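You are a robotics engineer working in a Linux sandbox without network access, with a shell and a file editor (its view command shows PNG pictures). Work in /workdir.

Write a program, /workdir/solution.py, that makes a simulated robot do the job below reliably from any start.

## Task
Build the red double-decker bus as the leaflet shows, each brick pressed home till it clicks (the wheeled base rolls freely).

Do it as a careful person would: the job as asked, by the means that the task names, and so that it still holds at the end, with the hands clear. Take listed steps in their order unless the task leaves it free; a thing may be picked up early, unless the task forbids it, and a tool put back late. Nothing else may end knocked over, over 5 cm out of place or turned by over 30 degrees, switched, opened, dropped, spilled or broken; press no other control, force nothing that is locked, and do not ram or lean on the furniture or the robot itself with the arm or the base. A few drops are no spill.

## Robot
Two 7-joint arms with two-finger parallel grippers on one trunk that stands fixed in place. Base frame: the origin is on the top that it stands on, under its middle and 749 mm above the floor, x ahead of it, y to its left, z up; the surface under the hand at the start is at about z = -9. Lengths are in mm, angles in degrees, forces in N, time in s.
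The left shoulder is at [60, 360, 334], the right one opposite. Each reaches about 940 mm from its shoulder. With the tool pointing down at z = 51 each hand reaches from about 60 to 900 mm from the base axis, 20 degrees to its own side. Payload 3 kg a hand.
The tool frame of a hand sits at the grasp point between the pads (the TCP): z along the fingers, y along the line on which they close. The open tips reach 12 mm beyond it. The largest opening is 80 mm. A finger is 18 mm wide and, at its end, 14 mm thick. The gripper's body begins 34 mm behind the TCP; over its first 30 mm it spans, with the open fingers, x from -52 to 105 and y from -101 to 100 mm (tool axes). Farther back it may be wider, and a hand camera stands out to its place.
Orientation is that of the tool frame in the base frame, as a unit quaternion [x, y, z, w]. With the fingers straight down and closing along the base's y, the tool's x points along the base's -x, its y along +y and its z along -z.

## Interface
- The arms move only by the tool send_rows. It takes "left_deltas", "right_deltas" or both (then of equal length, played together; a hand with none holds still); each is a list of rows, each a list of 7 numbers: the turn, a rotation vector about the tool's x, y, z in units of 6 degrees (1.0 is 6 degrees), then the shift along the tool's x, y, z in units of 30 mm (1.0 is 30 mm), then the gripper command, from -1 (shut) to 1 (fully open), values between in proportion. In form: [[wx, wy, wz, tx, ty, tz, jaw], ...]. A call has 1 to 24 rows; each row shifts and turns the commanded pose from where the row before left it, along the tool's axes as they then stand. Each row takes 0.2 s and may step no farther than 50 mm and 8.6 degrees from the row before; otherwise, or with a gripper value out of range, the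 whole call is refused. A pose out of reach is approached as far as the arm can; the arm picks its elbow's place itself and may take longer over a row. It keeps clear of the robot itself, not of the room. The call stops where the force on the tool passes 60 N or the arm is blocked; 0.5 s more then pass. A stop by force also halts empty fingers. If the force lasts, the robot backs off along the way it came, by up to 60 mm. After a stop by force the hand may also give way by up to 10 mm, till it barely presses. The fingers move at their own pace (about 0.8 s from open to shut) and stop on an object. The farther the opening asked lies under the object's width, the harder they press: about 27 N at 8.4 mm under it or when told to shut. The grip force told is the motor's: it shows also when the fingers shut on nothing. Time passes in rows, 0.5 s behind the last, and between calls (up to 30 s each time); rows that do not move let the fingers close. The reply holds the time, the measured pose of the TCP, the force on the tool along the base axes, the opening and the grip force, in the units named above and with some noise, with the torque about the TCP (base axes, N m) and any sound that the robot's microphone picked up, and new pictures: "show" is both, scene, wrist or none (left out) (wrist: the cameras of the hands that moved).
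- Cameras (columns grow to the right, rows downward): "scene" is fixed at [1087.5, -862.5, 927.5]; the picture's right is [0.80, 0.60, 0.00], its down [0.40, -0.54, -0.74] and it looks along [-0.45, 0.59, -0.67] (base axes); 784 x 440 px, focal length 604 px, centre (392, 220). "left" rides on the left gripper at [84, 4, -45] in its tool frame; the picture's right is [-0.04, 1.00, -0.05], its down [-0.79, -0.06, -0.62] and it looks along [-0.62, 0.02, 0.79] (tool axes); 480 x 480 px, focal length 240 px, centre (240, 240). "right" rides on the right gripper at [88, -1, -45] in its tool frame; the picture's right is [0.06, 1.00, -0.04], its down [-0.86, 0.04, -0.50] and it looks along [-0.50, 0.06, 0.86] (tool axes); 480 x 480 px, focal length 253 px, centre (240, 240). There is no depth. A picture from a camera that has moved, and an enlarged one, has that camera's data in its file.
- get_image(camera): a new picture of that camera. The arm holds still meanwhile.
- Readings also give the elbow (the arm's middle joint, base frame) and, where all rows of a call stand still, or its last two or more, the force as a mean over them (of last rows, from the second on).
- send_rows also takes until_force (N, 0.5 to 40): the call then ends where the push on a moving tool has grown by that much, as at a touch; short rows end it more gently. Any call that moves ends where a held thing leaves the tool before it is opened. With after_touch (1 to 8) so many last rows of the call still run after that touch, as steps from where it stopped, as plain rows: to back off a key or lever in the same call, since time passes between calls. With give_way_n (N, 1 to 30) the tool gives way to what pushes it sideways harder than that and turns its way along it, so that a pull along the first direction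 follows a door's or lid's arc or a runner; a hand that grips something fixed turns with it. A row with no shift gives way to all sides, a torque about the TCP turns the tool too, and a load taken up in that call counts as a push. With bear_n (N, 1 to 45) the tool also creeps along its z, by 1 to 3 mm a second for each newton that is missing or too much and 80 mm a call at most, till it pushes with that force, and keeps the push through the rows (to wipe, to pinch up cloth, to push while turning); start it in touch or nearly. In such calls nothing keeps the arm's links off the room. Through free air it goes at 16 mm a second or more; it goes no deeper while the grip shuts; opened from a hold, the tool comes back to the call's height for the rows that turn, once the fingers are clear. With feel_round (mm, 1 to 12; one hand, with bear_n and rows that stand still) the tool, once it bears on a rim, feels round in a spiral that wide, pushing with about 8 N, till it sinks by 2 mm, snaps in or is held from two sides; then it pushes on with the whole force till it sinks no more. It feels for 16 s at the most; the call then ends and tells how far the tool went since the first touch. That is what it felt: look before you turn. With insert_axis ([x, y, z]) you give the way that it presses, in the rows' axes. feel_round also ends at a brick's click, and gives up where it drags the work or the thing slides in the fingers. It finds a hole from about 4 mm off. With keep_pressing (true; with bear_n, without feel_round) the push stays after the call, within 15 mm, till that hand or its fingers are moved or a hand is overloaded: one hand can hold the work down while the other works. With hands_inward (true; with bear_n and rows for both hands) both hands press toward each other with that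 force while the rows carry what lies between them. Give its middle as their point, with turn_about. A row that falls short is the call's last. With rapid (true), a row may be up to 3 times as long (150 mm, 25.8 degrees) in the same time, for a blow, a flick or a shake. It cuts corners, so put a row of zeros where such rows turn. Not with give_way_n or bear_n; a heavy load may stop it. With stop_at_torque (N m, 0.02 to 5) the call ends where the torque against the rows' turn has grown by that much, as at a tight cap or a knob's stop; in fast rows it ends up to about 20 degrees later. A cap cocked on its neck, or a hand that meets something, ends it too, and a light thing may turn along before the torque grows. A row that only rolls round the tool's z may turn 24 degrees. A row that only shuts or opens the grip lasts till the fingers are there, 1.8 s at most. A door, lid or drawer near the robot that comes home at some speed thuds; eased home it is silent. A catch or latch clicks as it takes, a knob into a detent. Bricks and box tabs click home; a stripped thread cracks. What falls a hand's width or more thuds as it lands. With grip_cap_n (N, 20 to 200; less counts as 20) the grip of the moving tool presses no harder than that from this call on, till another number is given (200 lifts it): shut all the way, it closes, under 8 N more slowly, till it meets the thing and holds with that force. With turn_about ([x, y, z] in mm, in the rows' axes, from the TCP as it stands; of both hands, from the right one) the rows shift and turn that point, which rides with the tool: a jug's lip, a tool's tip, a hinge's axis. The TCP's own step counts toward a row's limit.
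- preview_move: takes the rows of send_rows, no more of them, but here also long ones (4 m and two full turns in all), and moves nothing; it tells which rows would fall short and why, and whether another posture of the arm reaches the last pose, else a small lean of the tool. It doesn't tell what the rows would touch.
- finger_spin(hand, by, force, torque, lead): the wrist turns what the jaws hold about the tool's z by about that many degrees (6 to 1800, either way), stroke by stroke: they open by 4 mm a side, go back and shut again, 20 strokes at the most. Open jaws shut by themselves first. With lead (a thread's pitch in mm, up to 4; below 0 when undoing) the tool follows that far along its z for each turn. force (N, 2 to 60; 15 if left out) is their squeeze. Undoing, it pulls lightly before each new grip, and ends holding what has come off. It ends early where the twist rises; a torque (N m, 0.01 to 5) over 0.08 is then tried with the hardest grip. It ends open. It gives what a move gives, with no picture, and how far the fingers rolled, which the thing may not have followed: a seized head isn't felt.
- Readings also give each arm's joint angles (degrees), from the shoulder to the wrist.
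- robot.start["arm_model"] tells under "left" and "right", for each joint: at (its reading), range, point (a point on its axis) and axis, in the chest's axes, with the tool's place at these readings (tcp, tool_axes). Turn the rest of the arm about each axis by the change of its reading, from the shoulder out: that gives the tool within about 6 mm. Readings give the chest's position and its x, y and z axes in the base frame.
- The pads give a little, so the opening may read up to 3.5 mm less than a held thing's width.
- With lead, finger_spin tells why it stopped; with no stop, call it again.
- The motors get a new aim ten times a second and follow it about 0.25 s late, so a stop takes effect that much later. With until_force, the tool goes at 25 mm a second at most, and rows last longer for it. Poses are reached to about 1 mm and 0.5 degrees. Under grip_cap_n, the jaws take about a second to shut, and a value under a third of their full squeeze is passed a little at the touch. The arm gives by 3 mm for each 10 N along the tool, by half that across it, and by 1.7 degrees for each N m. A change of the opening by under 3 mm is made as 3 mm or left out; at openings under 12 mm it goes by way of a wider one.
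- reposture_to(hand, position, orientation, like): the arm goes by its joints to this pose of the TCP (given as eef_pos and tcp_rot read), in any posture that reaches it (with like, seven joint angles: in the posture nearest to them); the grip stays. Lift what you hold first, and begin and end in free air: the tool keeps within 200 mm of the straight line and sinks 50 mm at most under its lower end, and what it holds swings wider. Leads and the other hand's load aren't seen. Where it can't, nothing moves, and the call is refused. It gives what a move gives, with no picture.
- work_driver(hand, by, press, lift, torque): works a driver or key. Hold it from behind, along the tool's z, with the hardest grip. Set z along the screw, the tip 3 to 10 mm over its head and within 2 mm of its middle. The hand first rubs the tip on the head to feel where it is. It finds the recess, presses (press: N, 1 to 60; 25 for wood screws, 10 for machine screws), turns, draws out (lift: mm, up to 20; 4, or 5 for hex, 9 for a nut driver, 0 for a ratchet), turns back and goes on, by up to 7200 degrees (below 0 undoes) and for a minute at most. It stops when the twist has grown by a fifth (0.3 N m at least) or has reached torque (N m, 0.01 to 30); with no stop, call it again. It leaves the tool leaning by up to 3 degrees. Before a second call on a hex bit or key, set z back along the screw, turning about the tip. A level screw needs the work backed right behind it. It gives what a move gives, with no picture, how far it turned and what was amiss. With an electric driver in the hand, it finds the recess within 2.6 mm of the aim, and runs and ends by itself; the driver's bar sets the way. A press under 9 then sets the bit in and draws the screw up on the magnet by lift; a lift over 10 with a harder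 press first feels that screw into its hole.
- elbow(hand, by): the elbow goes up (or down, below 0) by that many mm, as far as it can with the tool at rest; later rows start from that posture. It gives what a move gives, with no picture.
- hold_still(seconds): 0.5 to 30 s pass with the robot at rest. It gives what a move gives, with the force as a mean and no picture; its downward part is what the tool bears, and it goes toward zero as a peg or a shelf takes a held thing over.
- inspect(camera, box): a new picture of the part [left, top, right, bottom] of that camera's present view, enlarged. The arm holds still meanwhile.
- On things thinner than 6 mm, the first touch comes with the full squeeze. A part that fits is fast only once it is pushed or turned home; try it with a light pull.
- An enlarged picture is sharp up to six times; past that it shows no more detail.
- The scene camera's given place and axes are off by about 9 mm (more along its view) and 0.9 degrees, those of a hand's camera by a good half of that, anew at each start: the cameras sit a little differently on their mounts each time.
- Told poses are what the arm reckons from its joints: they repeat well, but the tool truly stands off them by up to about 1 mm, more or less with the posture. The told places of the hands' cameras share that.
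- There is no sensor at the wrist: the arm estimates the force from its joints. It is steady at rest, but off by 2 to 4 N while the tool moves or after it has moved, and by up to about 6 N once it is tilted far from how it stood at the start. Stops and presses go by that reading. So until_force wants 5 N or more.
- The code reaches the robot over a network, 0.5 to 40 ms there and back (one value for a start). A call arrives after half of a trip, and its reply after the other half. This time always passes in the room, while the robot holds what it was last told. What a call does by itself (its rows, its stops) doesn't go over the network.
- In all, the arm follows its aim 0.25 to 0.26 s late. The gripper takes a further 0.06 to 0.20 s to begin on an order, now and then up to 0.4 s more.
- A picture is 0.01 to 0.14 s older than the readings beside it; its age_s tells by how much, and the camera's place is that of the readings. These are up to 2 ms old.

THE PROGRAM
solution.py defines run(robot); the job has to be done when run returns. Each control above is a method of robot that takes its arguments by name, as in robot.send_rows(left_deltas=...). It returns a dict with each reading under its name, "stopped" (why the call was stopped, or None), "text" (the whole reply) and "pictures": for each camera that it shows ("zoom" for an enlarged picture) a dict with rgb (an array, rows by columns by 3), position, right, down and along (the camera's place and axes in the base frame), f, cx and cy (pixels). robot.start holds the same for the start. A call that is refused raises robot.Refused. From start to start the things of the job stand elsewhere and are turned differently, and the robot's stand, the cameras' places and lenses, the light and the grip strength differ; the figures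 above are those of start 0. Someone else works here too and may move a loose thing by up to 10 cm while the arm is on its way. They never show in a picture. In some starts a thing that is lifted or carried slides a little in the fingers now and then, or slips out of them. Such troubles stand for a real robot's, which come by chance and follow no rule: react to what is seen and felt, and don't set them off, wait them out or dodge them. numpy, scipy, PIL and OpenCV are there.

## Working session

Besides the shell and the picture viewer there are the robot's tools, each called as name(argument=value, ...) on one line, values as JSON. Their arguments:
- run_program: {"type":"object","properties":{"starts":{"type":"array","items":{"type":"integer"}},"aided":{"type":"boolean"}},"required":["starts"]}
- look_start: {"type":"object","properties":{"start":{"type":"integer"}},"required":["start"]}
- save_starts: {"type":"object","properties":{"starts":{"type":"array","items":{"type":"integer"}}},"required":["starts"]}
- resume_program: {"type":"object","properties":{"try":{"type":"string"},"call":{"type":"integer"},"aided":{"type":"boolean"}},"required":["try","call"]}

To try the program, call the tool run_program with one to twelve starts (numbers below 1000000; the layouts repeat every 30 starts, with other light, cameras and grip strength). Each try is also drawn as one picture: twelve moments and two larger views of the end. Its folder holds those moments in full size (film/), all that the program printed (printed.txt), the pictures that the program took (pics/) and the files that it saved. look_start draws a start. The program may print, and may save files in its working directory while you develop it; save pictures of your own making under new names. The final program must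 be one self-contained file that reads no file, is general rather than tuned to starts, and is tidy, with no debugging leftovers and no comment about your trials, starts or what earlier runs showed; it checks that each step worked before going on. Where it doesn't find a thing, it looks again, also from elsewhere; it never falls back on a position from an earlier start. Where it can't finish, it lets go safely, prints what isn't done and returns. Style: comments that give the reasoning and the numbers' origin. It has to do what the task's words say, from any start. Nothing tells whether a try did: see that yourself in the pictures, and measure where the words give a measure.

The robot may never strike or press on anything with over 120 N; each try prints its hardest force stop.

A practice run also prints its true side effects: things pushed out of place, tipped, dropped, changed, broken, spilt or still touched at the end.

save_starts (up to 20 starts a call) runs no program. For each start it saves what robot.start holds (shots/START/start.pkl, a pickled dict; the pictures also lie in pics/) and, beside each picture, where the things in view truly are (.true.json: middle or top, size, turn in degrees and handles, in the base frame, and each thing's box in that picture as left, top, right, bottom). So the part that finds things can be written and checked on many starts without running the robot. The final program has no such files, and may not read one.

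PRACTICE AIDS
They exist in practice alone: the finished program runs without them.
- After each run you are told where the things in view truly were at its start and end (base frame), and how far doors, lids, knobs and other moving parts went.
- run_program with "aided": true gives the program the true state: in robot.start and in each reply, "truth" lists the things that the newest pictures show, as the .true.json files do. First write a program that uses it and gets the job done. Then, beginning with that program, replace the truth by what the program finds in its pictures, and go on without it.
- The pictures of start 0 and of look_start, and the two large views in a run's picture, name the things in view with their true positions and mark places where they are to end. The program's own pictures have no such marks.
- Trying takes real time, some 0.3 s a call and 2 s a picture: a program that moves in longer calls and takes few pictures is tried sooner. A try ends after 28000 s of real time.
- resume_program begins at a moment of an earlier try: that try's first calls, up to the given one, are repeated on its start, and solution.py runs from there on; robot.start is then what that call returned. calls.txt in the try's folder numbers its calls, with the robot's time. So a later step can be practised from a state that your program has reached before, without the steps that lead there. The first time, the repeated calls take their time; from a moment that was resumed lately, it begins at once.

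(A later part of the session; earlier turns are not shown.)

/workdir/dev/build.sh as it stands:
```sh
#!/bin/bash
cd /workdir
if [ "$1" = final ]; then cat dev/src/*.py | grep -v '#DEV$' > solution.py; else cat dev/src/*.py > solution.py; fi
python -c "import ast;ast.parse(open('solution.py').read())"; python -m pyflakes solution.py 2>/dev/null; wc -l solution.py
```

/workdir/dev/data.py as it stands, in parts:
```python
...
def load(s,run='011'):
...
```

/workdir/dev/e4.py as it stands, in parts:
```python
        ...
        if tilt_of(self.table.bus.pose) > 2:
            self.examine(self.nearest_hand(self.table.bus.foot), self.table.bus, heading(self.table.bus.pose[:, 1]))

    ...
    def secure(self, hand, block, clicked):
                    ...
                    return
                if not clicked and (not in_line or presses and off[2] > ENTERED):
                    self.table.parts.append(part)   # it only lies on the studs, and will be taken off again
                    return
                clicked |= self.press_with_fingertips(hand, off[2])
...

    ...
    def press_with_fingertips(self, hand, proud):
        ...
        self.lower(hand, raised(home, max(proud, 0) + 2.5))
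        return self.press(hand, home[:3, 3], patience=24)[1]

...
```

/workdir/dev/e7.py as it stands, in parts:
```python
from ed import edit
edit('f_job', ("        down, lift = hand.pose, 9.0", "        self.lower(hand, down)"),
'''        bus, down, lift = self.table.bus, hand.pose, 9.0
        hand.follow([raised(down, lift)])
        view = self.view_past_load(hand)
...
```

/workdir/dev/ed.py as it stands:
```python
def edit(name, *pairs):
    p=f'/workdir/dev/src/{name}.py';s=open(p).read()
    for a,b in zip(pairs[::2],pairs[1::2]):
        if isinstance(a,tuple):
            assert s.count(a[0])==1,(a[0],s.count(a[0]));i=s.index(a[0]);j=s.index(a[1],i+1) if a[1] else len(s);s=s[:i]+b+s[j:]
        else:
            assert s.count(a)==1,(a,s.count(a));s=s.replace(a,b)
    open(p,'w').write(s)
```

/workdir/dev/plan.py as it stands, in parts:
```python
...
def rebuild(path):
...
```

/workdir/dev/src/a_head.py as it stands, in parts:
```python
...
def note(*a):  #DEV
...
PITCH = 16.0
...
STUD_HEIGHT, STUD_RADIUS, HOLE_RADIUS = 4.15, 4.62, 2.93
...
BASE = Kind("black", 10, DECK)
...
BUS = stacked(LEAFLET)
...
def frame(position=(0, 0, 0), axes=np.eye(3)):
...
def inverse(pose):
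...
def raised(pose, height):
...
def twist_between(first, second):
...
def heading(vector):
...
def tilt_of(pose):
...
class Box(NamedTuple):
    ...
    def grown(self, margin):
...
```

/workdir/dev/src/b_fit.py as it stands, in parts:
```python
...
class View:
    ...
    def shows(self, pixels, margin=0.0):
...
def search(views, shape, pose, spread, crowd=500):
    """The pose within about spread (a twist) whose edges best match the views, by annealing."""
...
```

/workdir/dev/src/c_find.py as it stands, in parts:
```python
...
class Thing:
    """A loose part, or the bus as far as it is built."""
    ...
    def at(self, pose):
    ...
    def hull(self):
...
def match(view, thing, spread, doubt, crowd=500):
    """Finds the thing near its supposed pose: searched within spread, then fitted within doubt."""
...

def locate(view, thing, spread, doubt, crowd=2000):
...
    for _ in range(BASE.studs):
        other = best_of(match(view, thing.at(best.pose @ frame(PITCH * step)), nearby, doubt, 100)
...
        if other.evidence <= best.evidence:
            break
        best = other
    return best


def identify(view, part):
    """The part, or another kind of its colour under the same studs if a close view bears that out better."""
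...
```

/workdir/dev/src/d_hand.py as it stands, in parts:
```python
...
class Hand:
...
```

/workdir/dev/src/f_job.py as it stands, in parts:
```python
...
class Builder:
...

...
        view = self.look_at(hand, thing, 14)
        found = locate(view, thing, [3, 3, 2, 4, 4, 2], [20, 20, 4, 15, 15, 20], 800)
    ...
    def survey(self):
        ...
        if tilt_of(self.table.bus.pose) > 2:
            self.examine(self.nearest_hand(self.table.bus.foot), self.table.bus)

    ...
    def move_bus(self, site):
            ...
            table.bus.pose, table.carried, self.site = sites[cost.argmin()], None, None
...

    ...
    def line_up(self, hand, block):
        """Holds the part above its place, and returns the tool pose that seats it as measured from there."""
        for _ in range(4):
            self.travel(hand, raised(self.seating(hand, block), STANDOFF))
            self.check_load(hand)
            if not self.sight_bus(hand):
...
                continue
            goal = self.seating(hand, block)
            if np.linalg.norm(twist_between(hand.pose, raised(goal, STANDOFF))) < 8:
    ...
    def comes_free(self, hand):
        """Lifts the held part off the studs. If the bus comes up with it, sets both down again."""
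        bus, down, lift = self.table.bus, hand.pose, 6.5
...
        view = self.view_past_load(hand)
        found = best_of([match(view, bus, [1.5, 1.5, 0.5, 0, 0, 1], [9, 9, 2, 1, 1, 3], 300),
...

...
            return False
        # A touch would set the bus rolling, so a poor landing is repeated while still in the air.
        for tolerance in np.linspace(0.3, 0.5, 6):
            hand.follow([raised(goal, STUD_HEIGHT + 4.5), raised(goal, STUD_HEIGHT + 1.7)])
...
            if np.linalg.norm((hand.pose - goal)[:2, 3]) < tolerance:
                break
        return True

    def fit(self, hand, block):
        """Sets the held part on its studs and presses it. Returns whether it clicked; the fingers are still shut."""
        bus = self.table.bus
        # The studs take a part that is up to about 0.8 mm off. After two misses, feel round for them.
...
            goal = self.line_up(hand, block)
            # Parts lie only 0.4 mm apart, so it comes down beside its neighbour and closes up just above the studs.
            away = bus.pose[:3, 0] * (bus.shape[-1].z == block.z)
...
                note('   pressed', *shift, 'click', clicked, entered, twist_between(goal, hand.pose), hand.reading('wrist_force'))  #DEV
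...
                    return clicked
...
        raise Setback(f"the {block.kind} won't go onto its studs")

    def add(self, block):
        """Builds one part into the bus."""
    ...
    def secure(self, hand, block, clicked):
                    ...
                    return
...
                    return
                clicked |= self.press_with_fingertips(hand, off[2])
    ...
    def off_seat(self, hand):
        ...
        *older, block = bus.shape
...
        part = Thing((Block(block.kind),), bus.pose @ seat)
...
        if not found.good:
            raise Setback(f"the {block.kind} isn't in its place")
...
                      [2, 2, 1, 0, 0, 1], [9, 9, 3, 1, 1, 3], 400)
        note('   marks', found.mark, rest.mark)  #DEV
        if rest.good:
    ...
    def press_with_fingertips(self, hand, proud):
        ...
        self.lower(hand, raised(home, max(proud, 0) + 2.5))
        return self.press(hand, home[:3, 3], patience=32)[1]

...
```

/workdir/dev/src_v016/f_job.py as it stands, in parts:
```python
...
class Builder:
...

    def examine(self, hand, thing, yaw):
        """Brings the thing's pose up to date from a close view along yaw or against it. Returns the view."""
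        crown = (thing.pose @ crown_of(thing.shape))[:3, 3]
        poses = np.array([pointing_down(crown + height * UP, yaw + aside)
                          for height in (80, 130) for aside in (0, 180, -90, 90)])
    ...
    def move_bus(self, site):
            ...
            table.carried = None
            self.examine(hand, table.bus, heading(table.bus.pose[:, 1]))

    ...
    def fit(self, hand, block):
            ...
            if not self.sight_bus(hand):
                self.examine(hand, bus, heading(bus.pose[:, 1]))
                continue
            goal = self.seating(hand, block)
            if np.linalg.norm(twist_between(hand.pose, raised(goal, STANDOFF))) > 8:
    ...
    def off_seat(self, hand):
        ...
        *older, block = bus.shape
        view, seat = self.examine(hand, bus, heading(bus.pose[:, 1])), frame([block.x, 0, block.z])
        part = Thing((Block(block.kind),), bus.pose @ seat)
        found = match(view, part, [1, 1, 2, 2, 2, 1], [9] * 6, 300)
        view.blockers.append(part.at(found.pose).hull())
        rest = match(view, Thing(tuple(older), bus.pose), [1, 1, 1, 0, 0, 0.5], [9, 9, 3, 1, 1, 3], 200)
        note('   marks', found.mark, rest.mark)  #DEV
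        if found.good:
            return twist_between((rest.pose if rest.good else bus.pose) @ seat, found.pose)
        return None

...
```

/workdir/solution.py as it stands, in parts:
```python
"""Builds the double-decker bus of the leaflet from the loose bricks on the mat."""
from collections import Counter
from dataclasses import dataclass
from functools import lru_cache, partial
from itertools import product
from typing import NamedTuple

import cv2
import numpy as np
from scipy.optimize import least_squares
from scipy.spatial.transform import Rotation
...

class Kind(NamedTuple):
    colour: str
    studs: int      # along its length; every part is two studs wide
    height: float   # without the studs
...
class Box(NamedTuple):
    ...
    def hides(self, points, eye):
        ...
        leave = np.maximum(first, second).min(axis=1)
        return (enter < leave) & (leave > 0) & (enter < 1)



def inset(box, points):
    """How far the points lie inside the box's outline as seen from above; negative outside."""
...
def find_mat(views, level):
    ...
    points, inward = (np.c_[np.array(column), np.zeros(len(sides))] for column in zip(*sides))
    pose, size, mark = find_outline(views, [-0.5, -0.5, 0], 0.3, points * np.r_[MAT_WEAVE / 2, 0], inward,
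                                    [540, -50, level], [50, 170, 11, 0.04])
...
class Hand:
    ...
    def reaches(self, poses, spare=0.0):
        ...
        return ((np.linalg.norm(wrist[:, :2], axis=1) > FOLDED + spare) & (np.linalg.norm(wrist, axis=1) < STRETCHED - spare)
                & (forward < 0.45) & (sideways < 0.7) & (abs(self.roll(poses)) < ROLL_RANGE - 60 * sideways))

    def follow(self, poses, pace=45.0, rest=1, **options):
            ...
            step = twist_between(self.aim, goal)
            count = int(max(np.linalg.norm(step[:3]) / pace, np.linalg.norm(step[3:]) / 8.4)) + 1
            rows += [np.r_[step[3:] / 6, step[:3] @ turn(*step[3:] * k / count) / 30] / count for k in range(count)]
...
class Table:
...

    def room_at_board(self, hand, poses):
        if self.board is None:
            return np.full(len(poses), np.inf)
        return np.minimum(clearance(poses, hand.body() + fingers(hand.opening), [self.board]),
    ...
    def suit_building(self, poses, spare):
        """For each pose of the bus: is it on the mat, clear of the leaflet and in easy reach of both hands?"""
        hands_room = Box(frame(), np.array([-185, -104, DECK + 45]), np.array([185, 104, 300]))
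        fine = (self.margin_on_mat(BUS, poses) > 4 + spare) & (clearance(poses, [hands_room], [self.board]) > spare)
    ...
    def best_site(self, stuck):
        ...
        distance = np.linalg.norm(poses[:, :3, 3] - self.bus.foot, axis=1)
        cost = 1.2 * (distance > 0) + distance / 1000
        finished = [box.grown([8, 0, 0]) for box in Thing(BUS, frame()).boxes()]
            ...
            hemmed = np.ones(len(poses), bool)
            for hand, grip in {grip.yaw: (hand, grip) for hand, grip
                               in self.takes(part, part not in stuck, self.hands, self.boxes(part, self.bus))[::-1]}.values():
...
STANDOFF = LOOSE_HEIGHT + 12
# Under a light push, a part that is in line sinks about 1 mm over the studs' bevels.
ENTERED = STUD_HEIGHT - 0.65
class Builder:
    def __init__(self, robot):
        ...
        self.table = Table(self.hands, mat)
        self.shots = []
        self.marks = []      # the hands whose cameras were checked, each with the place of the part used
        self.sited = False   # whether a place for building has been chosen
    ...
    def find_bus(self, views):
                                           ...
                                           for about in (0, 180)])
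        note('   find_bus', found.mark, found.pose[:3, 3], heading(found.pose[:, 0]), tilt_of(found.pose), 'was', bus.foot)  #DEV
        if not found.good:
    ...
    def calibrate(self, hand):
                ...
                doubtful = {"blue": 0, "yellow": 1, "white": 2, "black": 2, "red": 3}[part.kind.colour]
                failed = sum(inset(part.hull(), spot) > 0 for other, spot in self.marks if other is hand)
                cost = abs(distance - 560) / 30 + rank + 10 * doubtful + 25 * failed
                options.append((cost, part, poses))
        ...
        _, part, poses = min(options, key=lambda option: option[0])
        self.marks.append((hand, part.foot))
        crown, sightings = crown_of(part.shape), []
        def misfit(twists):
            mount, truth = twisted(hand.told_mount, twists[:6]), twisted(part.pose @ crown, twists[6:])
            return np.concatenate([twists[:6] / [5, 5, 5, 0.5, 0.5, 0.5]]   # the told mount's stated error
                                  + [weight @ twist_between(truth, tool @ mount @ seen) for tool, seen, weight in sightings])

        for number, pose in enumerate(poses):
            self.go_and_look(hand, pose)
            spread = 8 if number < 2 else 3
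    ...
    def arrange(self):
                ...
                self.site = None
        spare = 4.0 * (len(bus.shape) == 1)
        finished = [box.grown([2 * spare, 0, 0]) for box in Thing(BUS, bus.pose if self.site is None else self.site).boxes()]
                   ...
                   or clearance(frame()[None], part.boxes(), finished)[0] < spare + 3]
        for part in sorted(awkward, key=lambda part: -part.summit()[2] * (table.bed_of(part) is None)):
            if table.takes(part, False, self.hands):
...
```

```bash
cd /workdir/dev; cat > e30.py <<'EOF'
from ed import edit
edit('c_find',
('def locate(view', 'def identify'), '''def locate(view, thing, spread, doubt, crowd=2000):
    """Like match, for a wide search. Studs look alike, so places whole studs further on are tried too."""
    best, nearby = match(view, thing, spread, doubt, crowd), np.minimum(spread, [1, 1, 1, 2, 2, 1])
    # The bus rolls, and the seams between its bricks recur every second stud.
    steps = np.array([[1, 0, 0], [0, 1, 0]] + [[2, 0, 0]] * (thing.kind == BASE))
    for _ in range(BASE.studs):
        other = best_of(match(view, thing.at(best.pose @ frame(PITCH * step)), nearby, doubt, 100)
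                        for step in (*steps, *-steps))
        if other.evidence <= best.evidence:
            break
        best = other
    return best


''')
edit('f_job',
'''    def examine(self, hand, thing, yaw):
        """Brings the thing's pose up to date from a close view, and returns that view."""
        self.come_above(hand, thing, yaw)
''', '''    def examine(self, hand, thing, yaw=None):
        """Brings the thing's pose up to date from a close view along yaw, or else from its side. Returns that view."""
        self.come_above(hand, thing, heading(thing.pose[:, 1]) if yaw is None else yaw)
''',
'self.table.bus, heading(self.table.bus.pose[:, 1]))', 'self.table.bus)',
'self.examine(hand, table.bus, heading(table.bus.pose[:, 1]))', 'self.examine(hand, table.bus)',
'''                self.examine(hand, bus, heading(bus.pose[:, 1]))
                continue
''', '''                self.examine(hand, self.table.bus)
                continue
''',
'''as measured from there."""
        bus = self.table.bus
''', '''as measured from there."""
''',
'''hand.pose, 9.0
        hand.follow([raised(down, lift)])
''', '''hand.pose, 6.5
        hand.follow([raised(down, lift)], pace=2)
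''',
('    def fit(self, hand, block):', '    def add(self, block):'), '''    def approach(self, hand, goal, aside):
        """Brings the held part to just above its studs, coming down aside of them. False if it meets something."""
        if self.lower(hand, *(frame(aside) @ raised(goal, height) for height in (STANDOFF - 5, STUD_HEIGHT + 6.5))) > 1.5:
            return False
        # A touch would set the bus rolling, so a poor landing is repeated while still in the air.
        for tolerance in np.linspace(0.3, 0.5, 6):
            hand.follow([raised(goal, STUD_HEIGHT + 4.5), raised(goal, STUD_HEIGHT + 1.7)])
            note('     stage', twist_between(goal, hand.pose), 'away', aside @ goal[:3, 0])  #DEV
            if np.linalg.norm((hand.pose - goal)[:2, 3]) < tolerance:
                break
        return True

    def fit(self, hand, block):
        """Sets the held part on its studs and presses it. Returns whether it clicked; the fingers are still shut."""
        bus = self.table.bus
        # The studs take a part that is up to about 0.8 mm off. After two misses, feel round for them.
        for shift in ((0, 0), (0, 0), (0.6, 0), (-0.6, 0), (0, 0.6), (0, -0.6), (0, 0)):
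            goal = self.line_up(hand, block)
            # Parts lie only 0.4 mm apart, so it comes down beside its neighbour and closes up just above the studs.
            away = bus.pose[:3, 0] * (bus.shape[-1].z == block.z)
            goal = frame(bus.pose[:3, :2] @ shift + 0.15 * away) @ goal
            if self.approach(hand, goal, 2.2 * away):
                entered, clicked = self.press(hand, goal[:3, 3], patience=23)
                note('   pressed', *shift, 'click', clicked, entered, twist_between(goal, hand.pose), hand.reading('wrist_force'))  #DEV
                if entered or clicked or not self.comes_free(hand) and self.sight_bus(hand):
                    return clicked
            # The bus may have rolled on by whole studs, which only a view of all of it shows.
            self.examine(hand, bus)
        raise Setback(f"the {block.kind} won't go onto its studs")

''',
'self.examine(hand, bus, heading(bus.pose[:, 1])), frame(', 'self.examine(hand, bus), frame(',
'''        found = match(view, part, [1, 1, 2, 2, 2, 1], [9] * 6, 300)
        if not found.good:
            raise Setback(f"the {block.kind} isn't in its place")
        view.blockers.append(part.at(found.pose).hull())
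        # A part that stands proud has drawn the fit of the whole bus up with it.
        rest = match(view, Thing(tuple(older), levelled(bus.pose, self.table.level)), [2, 2, 1, 0, 0, 1], [9, 9, 3, 1, 1, 3], 400)
''', '''        # The studs of the parts behind it in its layer mustn't be taken for its own.
        _, low, high = part.hull().grown(1.5)
        view.blockers.append(Box(part.pose, low - [BASE.length, 0, 0], np.r_[low[0], high[1:]]))
        found = locate(view, part, [1, 1, 2, 2, 2, 1], [9] * 6, 300)
        if not found.good:
            raise Setback(f"the {block.kind} isn't in its place")
        # A part that is off its place has drawn the fit of the whole bus along with it.
        view.blockers[-1] = part.at(found.pose).hull()
        rest = locate(view, Thing(tuple(older), levelled(bus.pose, self.table.level)),
                      [2, 2, 1, 0, 0, 1], [9, 9, 3, 1, 1, 3], 400)
''',
'''                if not clicked and (not in_line or presses and off[2] > ENTERED):
                    self.table.parts.append(part)   # it only lies on the studs, and will be taken off again
''', '''                if not in_line or presses and not clicked and off[2] > ENTERED:
                    self.table.parts.append(part)   # it has missed its studs, and will be taken off again
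''',
'patience=24)[1]', 'patience=32)[1]')
EOF
PYTHONPATH=. python e30.py && ./build.sh && grep -n "def off_seat" -A28 src/f_job.py; cat ../runs/028_start303/pics/746_zoom.json; cat plan.py
```

```text
1920 solution.py
578:    def off_seat(self, hand):
579-        """The newest part as seen from the side, and the twist by which it is off its place."""
580-        bus = self.table.bus
581-        *older, block = bus.shape
582-        view, seat = self.examine(hand, bus), frame([block.x, 0, block.z])
583-        part = Thing((Block(block.kind),), bus.pose @ seat)
584-        # The studs of the parts behind it in its layer mustn't be taken for its own.
585-        _, low, high = part.hull().grown(1.5)
586-        view.blockers.append(Box(part.pose, low - [BASE.length, 0, 0], np.r_[low[0], high[1:]]))
587-        found = locate(view, part, [1, 1, 2, 2, 2, 1], [9] * 6, 300)
588-        if not found.good:
589-            raise Setback(f"the {block.kind} isn't in its place")
590-        # A part that is off its place has drawn the fit of the whole bus along with it.
591-        view.blockers[-1] = part.at(found.pose).hull()
592-        rest = locate(view, Thing(tuple(older), levelled(bus.pose, self.table.level)),
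593-                      [2, 2, 1, 0, 0, 1], [9, 9, 3, 1, 1, 3], 400)
594-        note('   marks', found.mark, rest.mark)  #DEV
595-        if rest.good:
596-            bus.pose = rest.pose
597-        return part.at(found.pose), twist_between(bus.pose @ seat, found.pose)
598-
599-    def press_with_fingertips(self, hand, proud):
600-        """Presses on the newest part from above, for when it slides in the grip before it clicks."""
601-        bus, block = self.table.bus, self.table.bus.shape[-1]
602-        homes = np.array([levelled(bus.pose, bus.foot[2]) @ pointing_down([block.x, 0, block.top + STUD_HEIGHT + TIP], yaw)
603-                          for yaw in (0, 180)])
604-        home = homes[abs(hand.roll(homes)).argmin()]
605-        hand.set_opening(0)
606-        self.travel(hand, raised(home, 15))
{"position": [452.3, -56.8, 248.8], "right": [-0.9726, 0.224, 0.0617], "down": [0.2119, 0.7462, 0.6311], "along": [0.0953, 0.6268, -0.7732], "f": 313.8, "cx": 288.6, "cy": 296.0, "age_s": 0.113}from fake import *
import sys
def rebuild(path):
    n=int(path.split('start')[1].split('/')[0]);d=pickle.load(open(path,'rb'))
    b=Builder.__new__(Builder);r=Fake(n);b.hands=[Hand(r,s) for s in('left','right')]
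    b.table=t=Table(b.hands,Box(*d['mat']));t.board=Box(*d['board']);b.site,b.sited=None,False
    mk=lambda x:Thing(tuple(Block(Kind(*k),a,z) for k,a,z in x[0]),x[1])
    t.bus=d['bus'] and mk(d['bus']);t.parts=[mk(x) for x in d['parts']]
    t.parts=[p for p in t.parts if not t.bus or clearance(frame()[None],p.boxes(),[t.bus.body()])[0]>-4]
    for h,m in zip(b.hands,d['mounts']): h.mount=m
    b.views=[[View(cv2.imdecode(v[0],1),*v[1:4],[Box(*x) for x in v[4]]) for v in s] for s in d['views']]
    return b
COL=dict(red=(220,0,0),blue=(90,160,255),black=(0,0,0),white=(255,255,255),yellow=(255,200,0))
def draw(t,marks=()):
    im=np.full((560,900,3),170,np.uint8);o=np.array([260,t.mat.pose[1,3]-450])
    def poly(b,c): cv2.fillConvexPoly(im,cv2.convexHull((b.corners()[:,:2]-o)[:,::-1].astype(np.int32)),c)
    poly(t.mat,(150,120,90));poly(t.board,(220,220,220))
    for p in t.parts+[t.bus]:
        for b in p.boxes(): poly(b,COL[p.kind.colour])
    for a,b in marks: cv2.arrowedLine(im,tuple((a[:2]-o)[::-1].astype(int)),tuple((b[:2]-o)[::-1].astype(int)),(0,255,0),2)
    return im
def sim(path):
    b=rebuild(path);t=b.table;im0=draw(t);marks=[];out=[]
    def pick(thing,plain):
        hand,grip=t.takes(thing,plain,b.hands)[0];hand.opening=grip.opening
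        b.travel(hand,grip.pose);hand.reply[hand.side+'_opening']=hand.robot.r[hand.side+'_opening']=grip.span
        hand.load=thing.at(inverse(hand.pose)@thing.pose@frame(axes=turn(0,0,grip.yaw*(thing.kind.studs==2))))
        if thing in t.parts: t.parts.remove(thing)
        out.append(f'{thing.kind}(t{tilt_of(thing.pose):.0f} y{grip.yaw} c{grip.cost:.1f})');marks.append([thing.foot.copy()]);return hand
    b.pick=pick;b.check_load=lambda h:None;b.examine=lambda *a:None
    pd=b.put_down
    def put(h,p): l=h.load;x=pd(h,p) or l.at(p);marks[-1].append(x.foot);return x
    b.put_down=put;t0=time.time()
    try:
        for k in range(20):
            t1=time.time()
            if not b.arrange(): break
    except Setback as e: out.append('SETBACK '+str(e))
    print(path.split('/')[-2],len(out),round(time.time()-t0,1),round(time.time()-t1,1),out)
    return im0,draw(t,[m for m in marks if len(m)==2])
if __name__=='__main__':
    ims=[]
    for p in sys.argv[1:]: ims+=sim(p)
    sheet(ims,2 if len(ims)<8 else 4,.7 if len(ims)<8 else .5)
```

```bash
cd /workdir/dev; cat > to.py <<'EOF'
from plan import *
import json
b=rebuild('../runs/028_start303/survey6.pkl');t=b.table
for n in (732,746):
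    j=json.load(open(f'../runs/028_start303/pics/{n}_zoom.json'));j['rgb']=cv2.imread(f'../runs/028_start303/pics/{n}_zoom.png')[...,::-1].copy()
    h=b.hands[1];v=h.corrected(view_of(j))
    t.bus.shape=BUS[:16];t.parts=[]
    def ex(hand,thing):
        f=locate(v,thing,[3,3,2,4,4,2],[20,20,4,15,15,20],800);print(f.mark);thing.pose=f.pose;return v
    b.examine=ex;t0=time.process_time()
    print(b.off_seat(h)[1],time.process_time()-t0)
b=rebuild('../runs/028_start310/survey2.pkl');t=b.table
n=630
j=json.load(open(f'../runs/028_start310/pics/{n}_zoom.json'));j['rgb']=cv2.imread(f'../runs/028_start310/pics/{n}_zoom.png')[...,::-1].copy()
h=b.hands[1];v=h.corrected(view_of(j));print(len(t.bus.shape),t.bus.foot)
for d in (0,10,20,28,35,42,50,60):
    p=t.bus.pose@frame([d,0,0]);f=locate(v,t.bus.at(p),[3,3,2,4,4,2],[20,20,4,15,15,20],800);print(d,round(f.mark,2),twist_between(t.bus.pose,f.pose))
EOF
python to.py; rm -f log.txt
```

```text
0.6454617732776973Traceback (most recent call last):
  File "/workdir/dev/to.py", line 11, in <module>
    print(b.off_seat(h)[1],time.process_time()-t0)
          ~~~~~~~~~~^^^
  File "/workdir/dev/src/f_job.py", line 589, in off_seat
    raise Setback(f"the {block.kind} isn't in its place")
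dv.Setback: the blue 2x4 brick isn't in its place
```

```bash
cd /workdir/dev; sed -i 's/print(f.mark);/print(f.mark,f.pose[:3,3],thing.foot);/' to.py; cat > dbg.py <<'EOF'
import dv
om=dv.match
def m(view,thing,*a):
    f=om(view,thing,*a);print('    ',thing.kind,thing.foot,f.pose[:3,3],round(f.mark,2),round(f.evidence));return f
dv.match=m
exec(open('to.py').read())
EOF
python dbg.py 2>&1 | head -60; rm -f log.txt
```

```text
     black 2x10 base [474.01  33.29   3.25] [468.92  72.81  11.6 ] 0.28 -255
     black 2x10 base [453.68  77.51  12.94] [455.15  73.87  12.95] 0.22 -485
     black 2x10 base [464.03  58.14   7.49] [477.3   79.79  17.98] 0.55 713
     black 2x10 base [438.45  82.21  14.29] [443.03  81.1   13.55] 0.25 -390
     black 2x10 base [484.15  68.11  10.25] [482.3   69.06   9.61] 0.26 -336
     black 2x10 base [473.81  87.48  15.7 ] [472.04  70.5   11.27] 0.51 580
     black 2x10 base [499.38  63.41   8.9 ] [500.87  62.24  10.22] 0.23 -452
     black 2x10 base [462.15  84.89  18.59] [465.07  83.73  18.81] 0.5 560
     black 2x10 base [472.55  66.56  10.34] [466.55  61.18   7.94] 0.06 -432
     black 2x10 base [446.99  89.98  19.2 ] [447.86  90.24  19.62] 0.17 -277
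     black 2x10 base [492.46  74.7   17.37] [492.89  74.75  17.05] 0.52 643
     black 2x10 base [482.06  93.02  25.62] [484.46  97.89  29.05] 0.65 1078
     black 2x10 base [507.61  69.61  16.76] [505.66  70.07  17.18] 0.49 514
     black 2x10 base [469.24 102.71  30.16] [472.5  103.12  27.88] 0.6 912
     black 2x10 base [479.84  85.31  20.3 ] [468.15  83.01  18.1 ] 0.54 679
     black 2x10 base [454.03 107.53  31.27] [456.49 106.6   31.35] 0.55 727
     black 2x10 base [499.68  93.07  27.94] [498.4   94.04  27.22] 0.6 916
     black 2x10 base [489.08 110.46  37.79] [487.73 128.3   47.49] 0.28 -99
     black 2x10 base [514.89  88.25  26.83] [519.    86.21  27.59] 0.56 747
0.6454617732776973 [484.46  97.89  29.05] [474.01  33.29   3.25]
     blue 2x4 brick [428.23  60.5  112.48] [427.59  58.03 116.33] 0.23 -87
     blue 2x4 brick [412.33  62.61 117.8 ] [411.74  62.44 118.43] 0.29 -45
     blue 2x4 brick [422.96  45.41 107.64] [422.53  48.96 104.43] 0.24 -74
     blue 2x4 brick [442.84  53.44 114.86] [442.8   48.87 116.72] 0.28 -46
     blue 2x4 brick [432.22  70.64 125.02] [433.03  72.17 128.18] 0.3 -33
     blue 2x4 brick [417.82  76.88 129.71] [415.87  80.68 128.53] 0.33 -10
     blue 2x4 brick [428.44  60.59 118.14] [430.19  67.02 119.82] 0.16 -107
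     blue 2x4 brick [448.25  67.46 126.65] [445.68  70.05 125.  ] 0.23 -65
     blue 2x4 brick [437.63  83.76 138.21] [437.39  85.35 134.98] 0.19 -109
     blue 2x4 brick [400.53  84.32 131.22] [402.54  87.4  126.75] 0.2 -95
     blue 2x4 brick [411.4   69.94 117.55] [410.83  70.02 116.93] 0.25 -63
     blue 2x4 brick [431.22  77.04 125.84] [434.66  78.39 124.91] 0.31 -27
     blue 2x4 brick [420.35  91.42 139.51] [424.47  89.42 136.32] 0.2 -97
Traceback (most recent call last):
  File "/workdir/dev/dbg.py", line 6, in <module>
    exec(open('to.py').read())
    ~~~~^^^^^^^^^^^^^^^^^^^^^^
  File "<string>", line 11, in <module>
  File "/workdir/dev/src/f_job.py", line 589, in off_seat
    raise Setback(f"the {block.kind} isn't in its place")
dv.Setback: the blue 2x4 brick isn't in its place
```

```bash
cd /workdir/dev; sed -i 's/v=h.corrected(view_of(j))/v=view_of(j)/' to.py; python to.py; rm -f log.txt dbg.py
```

```text
0.6821843615740149 [481.    32.26  -2.64] [474.01  33.29   3.25]
[16.19 -0.26  3.36 -0.11  0.39 -0.31] 2.932877683
0.7444984537684676 [481.24  32.05  -2.83] [481.07  32.25  -2.68]
[16.07 -0.16 -0.07 -0.43  0.18 -0.38] 2.8735791950000005
1 [466.13  51.84   0.91]
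0 0.28 [ 16.45 -12.71   9.68 -12.65 -11.59   9.76]
10 0.28 [ -1.03 -18.51  10.32 -13.45 -11.51   9.93]
20 0.87 [ 24.72 -46.4   25.14 -63.18 -15.51   4.18]
28 0.29 [ 15.79 -14.48  11.76 -13.93  -9.9   11.03]
35 0.22 [ 25.02 -13.49   1.35 -12.17  -4.8   14.19]
42 0.29 [ -3.65 -20.05  10.56 -15.81  -3.07  15.25]
50 0.27 [ 27.93 -15.08  -3.15  -8.8   -4.96  14.04]
60 0.76 [ 33.71 -35.85   0.15 -62.9  -19.87  -2.64]
```

```bash
cd /workdir/dev; cat > e31.py <<'EOF'
from ed import edit
edit('f_job','''        if not found.good:
            raise Setback(f"the {thing.kind} isn't where it was")
        thing.pose = found.pose
        return view
''','''        if not found.good or tilt_of(inverse(thing.pose) @ found.pose) > 25:
            raise Setback(f"the {thing.kind} isn't where it was")
        thing.pose = found.pose
        return view
''')
EOF
PYTHONPATH=. python e31.py; ./build.sh; sed -i 's/310\/survey2/310\/survey3/' to.py; python to.py | tail -9; rm -f log.txt
```

```text
1920 solution.py
5 [508.5   53.32   1.18]
0 0.28 [-23.59  13.1   -1.78  -4.17   8.71   3.92]
10 0.28 [-28.57  12.94   3.23  -1.37  16.65   6.66]
20 0.37 [-16.18  22.45   5.41  20.4   13.89   2.35]
28 0.29 [-30.07  12.08   5.33  -1.39  18.61   7.43]
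35 0.29 [-54.94  13.45   0.72  -2.43  -1.97  -1.17]
42 0.26 [-5.87 13.86 -2.35 -3.18  9.58  4.01]
50 0.37 [-23.47  28.6   26.73  23.49  -2.04  -0.42]
60 0.21 [65.7  14.03 -2.6  -3.06  0.99 -0.09]
```

```bash
cd /workdir/dev; sed -i 's/310\/survey3/310\/survey4/' to.py; python to.py | tail -9; rm -f log.txt
```

```text
15 [480.49  45.4    0.6 ]
0 0.73 [-0.12 -3.18 -1.68  0.3   0.27  0.33]
10 0.73 [-0.13 -3.18 -1.68  0.3   0.28  0.34]
20 0.73 [-0.14 -3.18 -1.69  0.3   0.28  0.34]
28 0.73 [-0.14 -3.18 -1.69  0.3   0.28  0.34]
35 0.73 [-0.11 -3.18 -1.69  0.3   0.27  0.33]
42 0.73 [-0.13 -3.18 -1.69  0.3   0.28  0.33]
50 0.73 [-0.13 -3.18 -1.69  0.3   0.28  0.33]
60 0.73 [-0.14 -3.18 -1.69  0.3   0.28  0.34]
```

```bash
cd /workdir/dev; cat build.sh; ./build.sh final; awk 'length>120 {print FILENAME": "FNR": "length": "$0}' ../solution.py | cut -c15-220; grep -n "^[A-Z_, ]* = " ../solution.py | cut -c1-160; cp ../solution.py /tmp/final.py; ./build.sh
```

```text
#!/bin/bash
cd /workdir
if [ "$1" = final ]; then cat dev/src/*.py | grep -v '#DEV$' > solution.py; else cat dev/src/*.py > solution.py; fi
python -c "import ast;ast.parse(open('solution.py').read())"; python -m pyflakes solution.py 2>/dev/null; wc -l solution.py
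1877 solution.py
: 236: 122:                 rows.append(([foot[0] + PITCH / 2, 0, low[2]] + radius * spoke, (-spoke[1], spoke[0], 0), spoke, sort, 0))
: 762: 121:     """Up to two places on or by the mat where the view shows more of the kind's colour than the known things explain."""
: 800: 124:     sketch = View(np.zeros((2 * radius + 1,) * 2), view.camera, view.f / scale, radius + 0.5 - middle + view.centre / scale)
: 843: 122:                 fits = [match(other, part.at(found.pose), [1.5] * 3 + [3] * 3, [3] * 3 + [9] * 3, 150) for other in views]
: 941: 125:         return ((np.linalg.norm(wrist[:, :2], axis=1) > FOLDED + spare) & (np.linalg.norm(wrist, axis=1) < STRETCHED - spare)
: 1108: 130:         return [box for thing in [self.bus, *self.parts] if thing not in (None, self.carried, *left_out) for box in thing.boxes()]
: 1213: 126:                                in self.takes(part, part not in stuck, self.hands, self.boxes(part, self.bus))[::-1]}.values():
: 1241: 126:         """Poses from where the hand is to the goal: as straight as the arm's reach allows, and as high as each spot needs."""
: 1353: 125:         """Finds the mat, the leaflet, the bus and the loose parts in the last photographs; if thorough, tumbled ones too."""
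: 1392: 128:                 found = best_of([found] + [locate(view, bus.at(twisted(rough.pose, [0, 0, 0, 0, 0, about])), spread, doubt, 500)
: 1453: 125:                                   + [weight @ twist_between(truth, tool @ mount @ seen) for tool, seen, weight in sightings])
: 1628: 124:         if self.site is None and (tilt_of(bus.pose) > 3 or not table.suit_building(bus.pose[None], 0)[0] or not self.sited):
: 1633: 125:         finished = [box.grown([2 * spare, 0, 0]) for box in Thing(BUS, bus.pose if self.site is None else self.site).boxes()]
: 1635: 126:                    if not table.takes(part, True, self.hands, table.boxes(part, bus) + [box.grown(spare) for box in finished])
: 1649: 126:         gaps = {part: clearance(frame()[None], part.boxes(), hemmed.boxes())[0] for part in table.parts if part is not hemmed}
: 1707: 121:         found = match(view, bus.at(levelled(bus.pose, level)), [1, 1, 0.5, 0, 0, 0.5], [9, 9, doubt, 0.2, 0.2, 0.5], 200)
: 1747: 122:         if self.lower(hand, *(frame(aside) @ raised(goal, height) for height in (STANDOFF - 5, STUD_HEIGHT + 6.5))) > 1.5:
: 1841: 123:         homes = np.array([levelled(bus.pose, bus.foot[2]) @ pointing_down([block.x, 0, block.top + STUD_HEIGHT + TIP], yaw)
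14:PITCH = 16.0
15:PLAY = 0.4
16:WIDTH = 2 * PITCH - PLAY
17:BRICK, PLATE, DECK = 19.2, 6.4, 32.0
18:STUD_HEIGHT, STUD_RADIUS, HOLE_RADIUS = 4.15, 4.62, 2.93
19:WALL, TUBE_RADIUS, BORE_RADIUS = 2.8, 6.6, 4.7
20:DECK_THICKNESS, TRACK, WHEEL = 10.6, 58.0, 30.0
37:BASE = Kind("black", 10, DECK)
43:LEAFLET = (
87:BUS = stacked(LEAFLET)
91:UP = np.array([0.0, 0.0, 1.0])
195:BODY_EDGE, STUD_RIM, HOLE_RIM = range(3)
196:RANDOM = np.random.default_rng(0)
445:MAT_WEAVE = np.array([316.0, 676.0])
446:MAT_RIM, MAT_THICKNESS = 12.0, 9.0
447:BOARD_WIDTH, BOARD_HEIGHT, BOARD_LEAN = 420.0, 300.0, 30.0
508:FORMS = (RED2, RED4, WHITE3, WHITE4, RED5)
509:SURVEY_MARGIN = 140.0
850:DOWN = np.diag([-1.0, 1.0, -1.0])
851:TIP = 12.5             # the fingertips reach this far beyond the TCP
852:FULL_OPENING = 80.0
854:FOLDED, STRETCHED = 213.0, 708.0
855:WRIST_BACK, WRIST_ASIDE = 207.0, 88.0   # from the TCP to the wrist, by the same model
857:ROLL_RANGE = 148.0
858:WRIST = Box(frame(), np.array([-60, -90, -60]), np.array([60, 90, 45]))   # its housing, in its own frame
859:ZOOM = 4
1032:LOOSE_HEIGHT = BRICK + STUD_HEIGHT
1033:SOLE_GAP = 1.2         # between the fingertips and the ground when they grip a plate
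1034:FINGER_PLAY = 4.5      # between each open finger and the part
1035:STEEPEST_LEAN = 72.0   # of the tool from straight down; beyond it the forearm comes near the table
1271:TOUCH = 7.0            # N; the force reading wanders by up to 4 N while the arm moves
1272:HARDEST_PRESS = 48.0   # N; a push fit takes up to 42 N, and the arm stops itself at 60 N
1273:STANDOFF = LOOSE_HEIGHT + 12
1275:ENTERED = STUD_HEIGHT - 0.65
1920 solution.py
```

```bash
cd /workdir/dev; cp -r src src_bak30; cat > e32.py <<'EOF'
from ed import edit
edit('a_head',
'"""Builds the double-decker bus of the leaflet from the loose bricks on the mat."""\n',
'''"""Builds the double-decker bus of the leaflet from the loose bricks on the mat.

The hand cameras find the parts by fitting their edges, after each camera has been checked on one
of them. What lies awkwardly is moved first. Then, in the leaflet's order, each part is taken,
measured in the fingers together with the bus below it, pressed till it clicks, and looked at from
the side. When something slips or has been moved, everything is found afresh.

Lengths are in mm, angles in degrees and forces in N.
"""
''',
('PITCH = 16.0', '\n\nclass Kind'), '''# Large toy bricks have twice the measures of the common ones, whose studs lie 8 mm apart and whose
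# bricks and plates are 9.6 and 3.2 mm high. The other sizes are measured in enlarged pictures.
PITCH, BRICK, PLATE = 16.0, 19.2, 6.4
PLAY = 0.4   # between neighbouring parts
WIDTH = 2 * PITCH - PLAY
STUD_HEIGHT, STUD_RADIUS, HOLE_RADIUS = 4.15, 4.62, 2.93
WALL, TUBE_RADIUS, BORE_RADIUS = 2.8, 6.6, 4.7   # on a part's underside
DECK, DECK_THICKNESS = 32.0, 10.6                # the base's top above the ground, and its slab
TRACK, WHEEL = 58.0, 30.0                        # the width over the wheels, and their diameter
''',
'& (enter < 1)\n\n\n\n', '& (enter < 1)\n\n\n')
edit('b_fit',
'BODY_EDGE, STUD_RIM, HOLE_RIM = range(3)', '''# Two twists tell how uncertain a pose is: spread is how far around it the search reaches, and
# doubt is how far the final fit may stray from it before that counts against the fit.
BODY_EDGE, STUD_RIM, HOLE_RIM = range(3)''',
'''rows.append(([foot[0] + PITCH / 2, 0, low[2]] + radius * spoke, (-spoke[1], spoke[0], 0), spoke, sort, 0))''',
'''rows.append(([foot[0] + PITCH / 2, 0, low[2]] + radius * spoke,
                             (-spoke[1], spoke[0], 0), spoke, sort, 0))''')
edit('c_find',
'MAT_WEAVE = np.array', "# Nominal sizes, measured in the pictures. The real ones differ by some percent, so a size factor is fitted.\nMAT_WEAVE = np.array",
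'SURVEY_MARGIN = 140.0', 'SURVEY_MARGIN = 140.0   # around the mat: someone may push a part by 100 mm, and the longest is 80 mm long',
'''    pose, size, mark = find_outline(views, [-0.5, -0.5, 0], 0.3,''', '''    # The search covers the table in front of the robot, as far as the hands reach.
    pose, size, mark = find_outline(views, [-0.5, -0.5, 0], 0.3,''',
'''Up to two places on or by the mat where the view shows more of the kind's colour than the known things explain.''',
'''Up to two places on or by the mat that show more of the kind's colour than the known things explain.''',
'''view.camera, view.f / scale, radius + 0.5 - middle + view.centre / scale)''', '''view.camera, view.f / scale,
                  radius + 0.5 - middle + view.centre / scale)''',
'''[3] * 3 + [9] * 3, 150) for other in views]''', '''[3] * 3 + [9] * 3, 150)
                        for other in views]''')
edit('d_hand',
'ZOOM = 4', 'ZOOM = 4               # from high above the mat, a stud is then some 20 pixels across',
('        return ((np.linalg.norm(wrist[:, :2]', '                & (forward'), '''        return ((np.linalg.norm(wrist[:, :2], axis=1) > FOLDED + spare)
                & (np.linalg.norm(wrist, axis=1) < STRETCHED - spare)
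''',
'''            count = int(max(np.linalg.norm(step[:3]) / pace''', '''            # A row turns by 8.6 degrees at most, and counts in units of 6 degrees and 30 mm.
            count = int(max(np.linalg.norm(step[:3]) / pace''')
edit('e_table',
('        return [box for thing in [self.bus', '\n\n    def room_at'), '''        return [box for thing in [self.bus, *self.parts] if thing not in (None, self.carried, *left_out)
                for box in thing.boxes()]''',
('            for hand, grip in {grip.yaw', '                taken = '), '''            takes = self.takes(part, part not in stuck, self.hands, self.boxes(part, self.bus))
            best_by_yaw = {grip.yaw: (hand, grip) for hand, grip in reversed(takes)}
            for hand, grip in best_by_yaw.values():
''',
'Poses from where the hand is to the goal: as straight as the arm\'s reach allows, and as high as each spot needs.', 'Poses from here to the goal: as straight as the arm\'s reach allows, and as high as each spot needs.',
'''        hands_room = Box(''', '''        # The room that a hand takes up over either end of the bus, its camera included.
        hands_room = Box(''',
'''        cost = 1.2 * (distance > 0)''', '''        # Each part in the way costs 1, and moving the bus a little more.
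        cost = 1.2 * (distance > 0)''')
edit('f_job',
('        self.shots = []\n        self.marks', '        self.sited'), '''        self.shots = []      # the last photographs: hand, plain view, enlarged view
        self.targets = []    # for each check of a camera: the hand, and the place of the part used
''',
'failed = sum(inset(part.hull(), spot) > 0 for other, spot in self.marks', 'used = sum(inset(part.hull(), spot) > 0 for other, spot in self.targets',
'25 * failed', '25 * used', 'self.marks.append', 'self.targets.append',
'Finds the mat, the leaflet, the bus and the loose parts in the last photographs; if thorough, tumbled ones too.',
'Finds mat, leaflet, bus and loose parts in the last photographs; if thorough, tumbled parts too.',
('                found = best_of([found] + [locate(view, bus.at(twisted', "        note('   find_bus'"), '''                either_way = [twisted(rough.pose, [0, 0, 0, 0, 0, about]) for about in (0, 180)]
                found = best_of([found] + [locate(view, bus.at(pose), spread, doubt, 500) for pose in either_way])
''',
('            return np.concatenate([twists[:6]', '\n        for number, pose in enumerate(poses)'), '''            misses = [weight @ twist_between(truth, tool @ mount @ seen) for tool, seen, weight in sightings]
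            return np.concatenate([twists[:6] / [5, 5, 5, 0.5, 0.5, 0.5], *misses])   # the told mount's stated error
''',
'''        if self.site is None and (tilt_of(bus.pose) > 3 or not table.suit_building(bus.pose[None], 0)[0] or not self.sited):
''', '''        stands_well = tilt_of(bus.pose) <= 3 and table.suit_building(bus.pose[None], 0)[0]
        if self.site is None and not (self.sited and stands_well):
''',
('        spare = 4.0 * (len(bus.shape) == 1)', '        for part in sorted(awkward'), '''        # Before the first part goes on, some room is spared for the bus to roll while it is built.
        spare = 4.0 * (len(bus.shape) == 1)
        whole = Thing(BUS, bus.pose if self.site is None else self.site)
        finished = [box.grown([2 * spare, 0, 0]) for box in whole.boxes()]
        shunned = [box.grown(spare) for box in finished]
        awkward = [part for part in table.parts
                   if not table.takes(part, True, self.hands, table.boxes(part, bus) + shunned)
                   or clearance(frame()[None], part.boxes(), finished)[0] < spare + 3]
''',
'hemmed.boxes())[0] for part in table.parts', 'hemmed.boxes())[0]\n                for part in table.parts',
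'''        found = match(view, bus.at(levelled(bus.pose, level)), [1, 1, 0.5, 0, 0, 0.5], [9, 9, doubt''', '''        found = match(view, bus.at(levelled(bus.pose, level)),
                      [1, 1, 0.5, 0, 0, 0.5], [9, 9, doubt''',
'''        if self.lower(hand, *(frame(aside) @ raised(goal, height) for height in (STANDOFF - 5, STUD_HEIGHT + 6.5))) > 1.5:
''', '''        beside = frame(aside) @ goal
        if self.lower(hand, raised(beside, STANDOFF - 5), raised(beside, STUD_HEIGHT + 6.5)) > 1.5:
''',
('        homes = np.array([levelled', '        home = homes['), '''        spot = [block.x, 0, block.top + STUD_HEIGHT + TIP]
        homes = np.array([levelled(bus.pose, bus.foot[2]) @ pointing_down(spot, yaw) for yaw in (0, 180)])
''',
('TOUCH = 7.0', '# Under a light push'), '''TOUCH = 7.0            # the force reading wanders by up to 4 N while the arm moves
HARDEST_PRESS = 48.0   # a push fit takes up to 42 N, and the arm stops itself at 60 N
STANDOFF = LOOSE_HEIGHT + 12   # from this high above its place, a part clears its neighbour's studs
''')
EOF
PYTHONPATH=. python e32.py; ./build.sh final; awk 'length>120 {print FNR": "length": "$0}' ../solution.py; python - <<'EOF'
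import ast,re,builtins
s=open('/workdir/solution.py').read();t=ast.parse(s)
names=set()
for n in ast.walk(t):
    if isinstance(n,(ast.FunctionDef,ast.ClassDef)): names.add(n.name)
    if isinstance(n,ast.Name) and isinstance(n.ctx,ast.Store): names.add(n.id)
    if isinstance(n,ast.alias): names.add(n.asname or n.name)
    if isinstance(n,ast.Attribute) and isinstance(n.ctx,ast.Store): names.add(n.attr)
print([n for n in names if len(re.findall(r'\b'+n+r'\b',s))<2])
for f in ast.walk(t):
    if isinstance(f,ast.FunctionDef):
        st={n.id for n in ast.walk(f) if isinstance(n,ast.Name) and isinstance(n.ctx,ast.Store)}|{a.arg for a in f.args.args}
        ld={n.id for n in ast.walk(f) if isinstance(n,ast.Name) and isinstance(n.ctx,ast.Load)}
        if st-ld-{'_','self'}: print(f.name,st-ld-{'_','self'})
import symtable
top=symtable.symtable(s,'s','exec');g={x.get_name() for x in top.get_symbols()}|set(dir(builtins))
def walk(tb):
    for x in tb.get_symbols():
        if x.is_global() and x.get_name() not in g: print('undefined',tb.get_name(),x.get_name())
    for c in tb.get_children(): walk(c)
walk(top)
print(re.findall(r'\n{4,}.*',s), re.findall(r'[^\n]\n\n(?:def|class|# ---).*',s))
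EOF
./build.sh
```

```text
1906 solution.py
['__str__']
undefined top self
[] ['n\n\n# ---------------------------------------------------------------- the parts', ')\n\n# ---------------------------------------------------------------- geometry', 't\n\n# ---------------------------------------------------------------- fitting shapes to pictures', 'e\n\n# ---------------------------------------------------------------- the hands', ')\n\n# ---------------------------------------------------------------- planning', ']\n\n# ---------------------------------------------------------------- the job']
1949 solution.py
```

```bash
cd /workdir/dev; python - <<'EOF'
import re,glob
for p in sorted(glob.glob('src/*.py')):
    s=open(p).read()
    if 'a_head' not in p: s='\n\n'+s.lstrip('\n')
    s=s.rstrip('\n')+'\n'
    s=s.replace(')\n\n# ---------------------------------------------------------------- geometry',')\n\n\n# ---------------------------------------------------------------- geometry')
    open(p,'w').write(s)
EOF
./build.sh
```

```text
1954 solution.py
```

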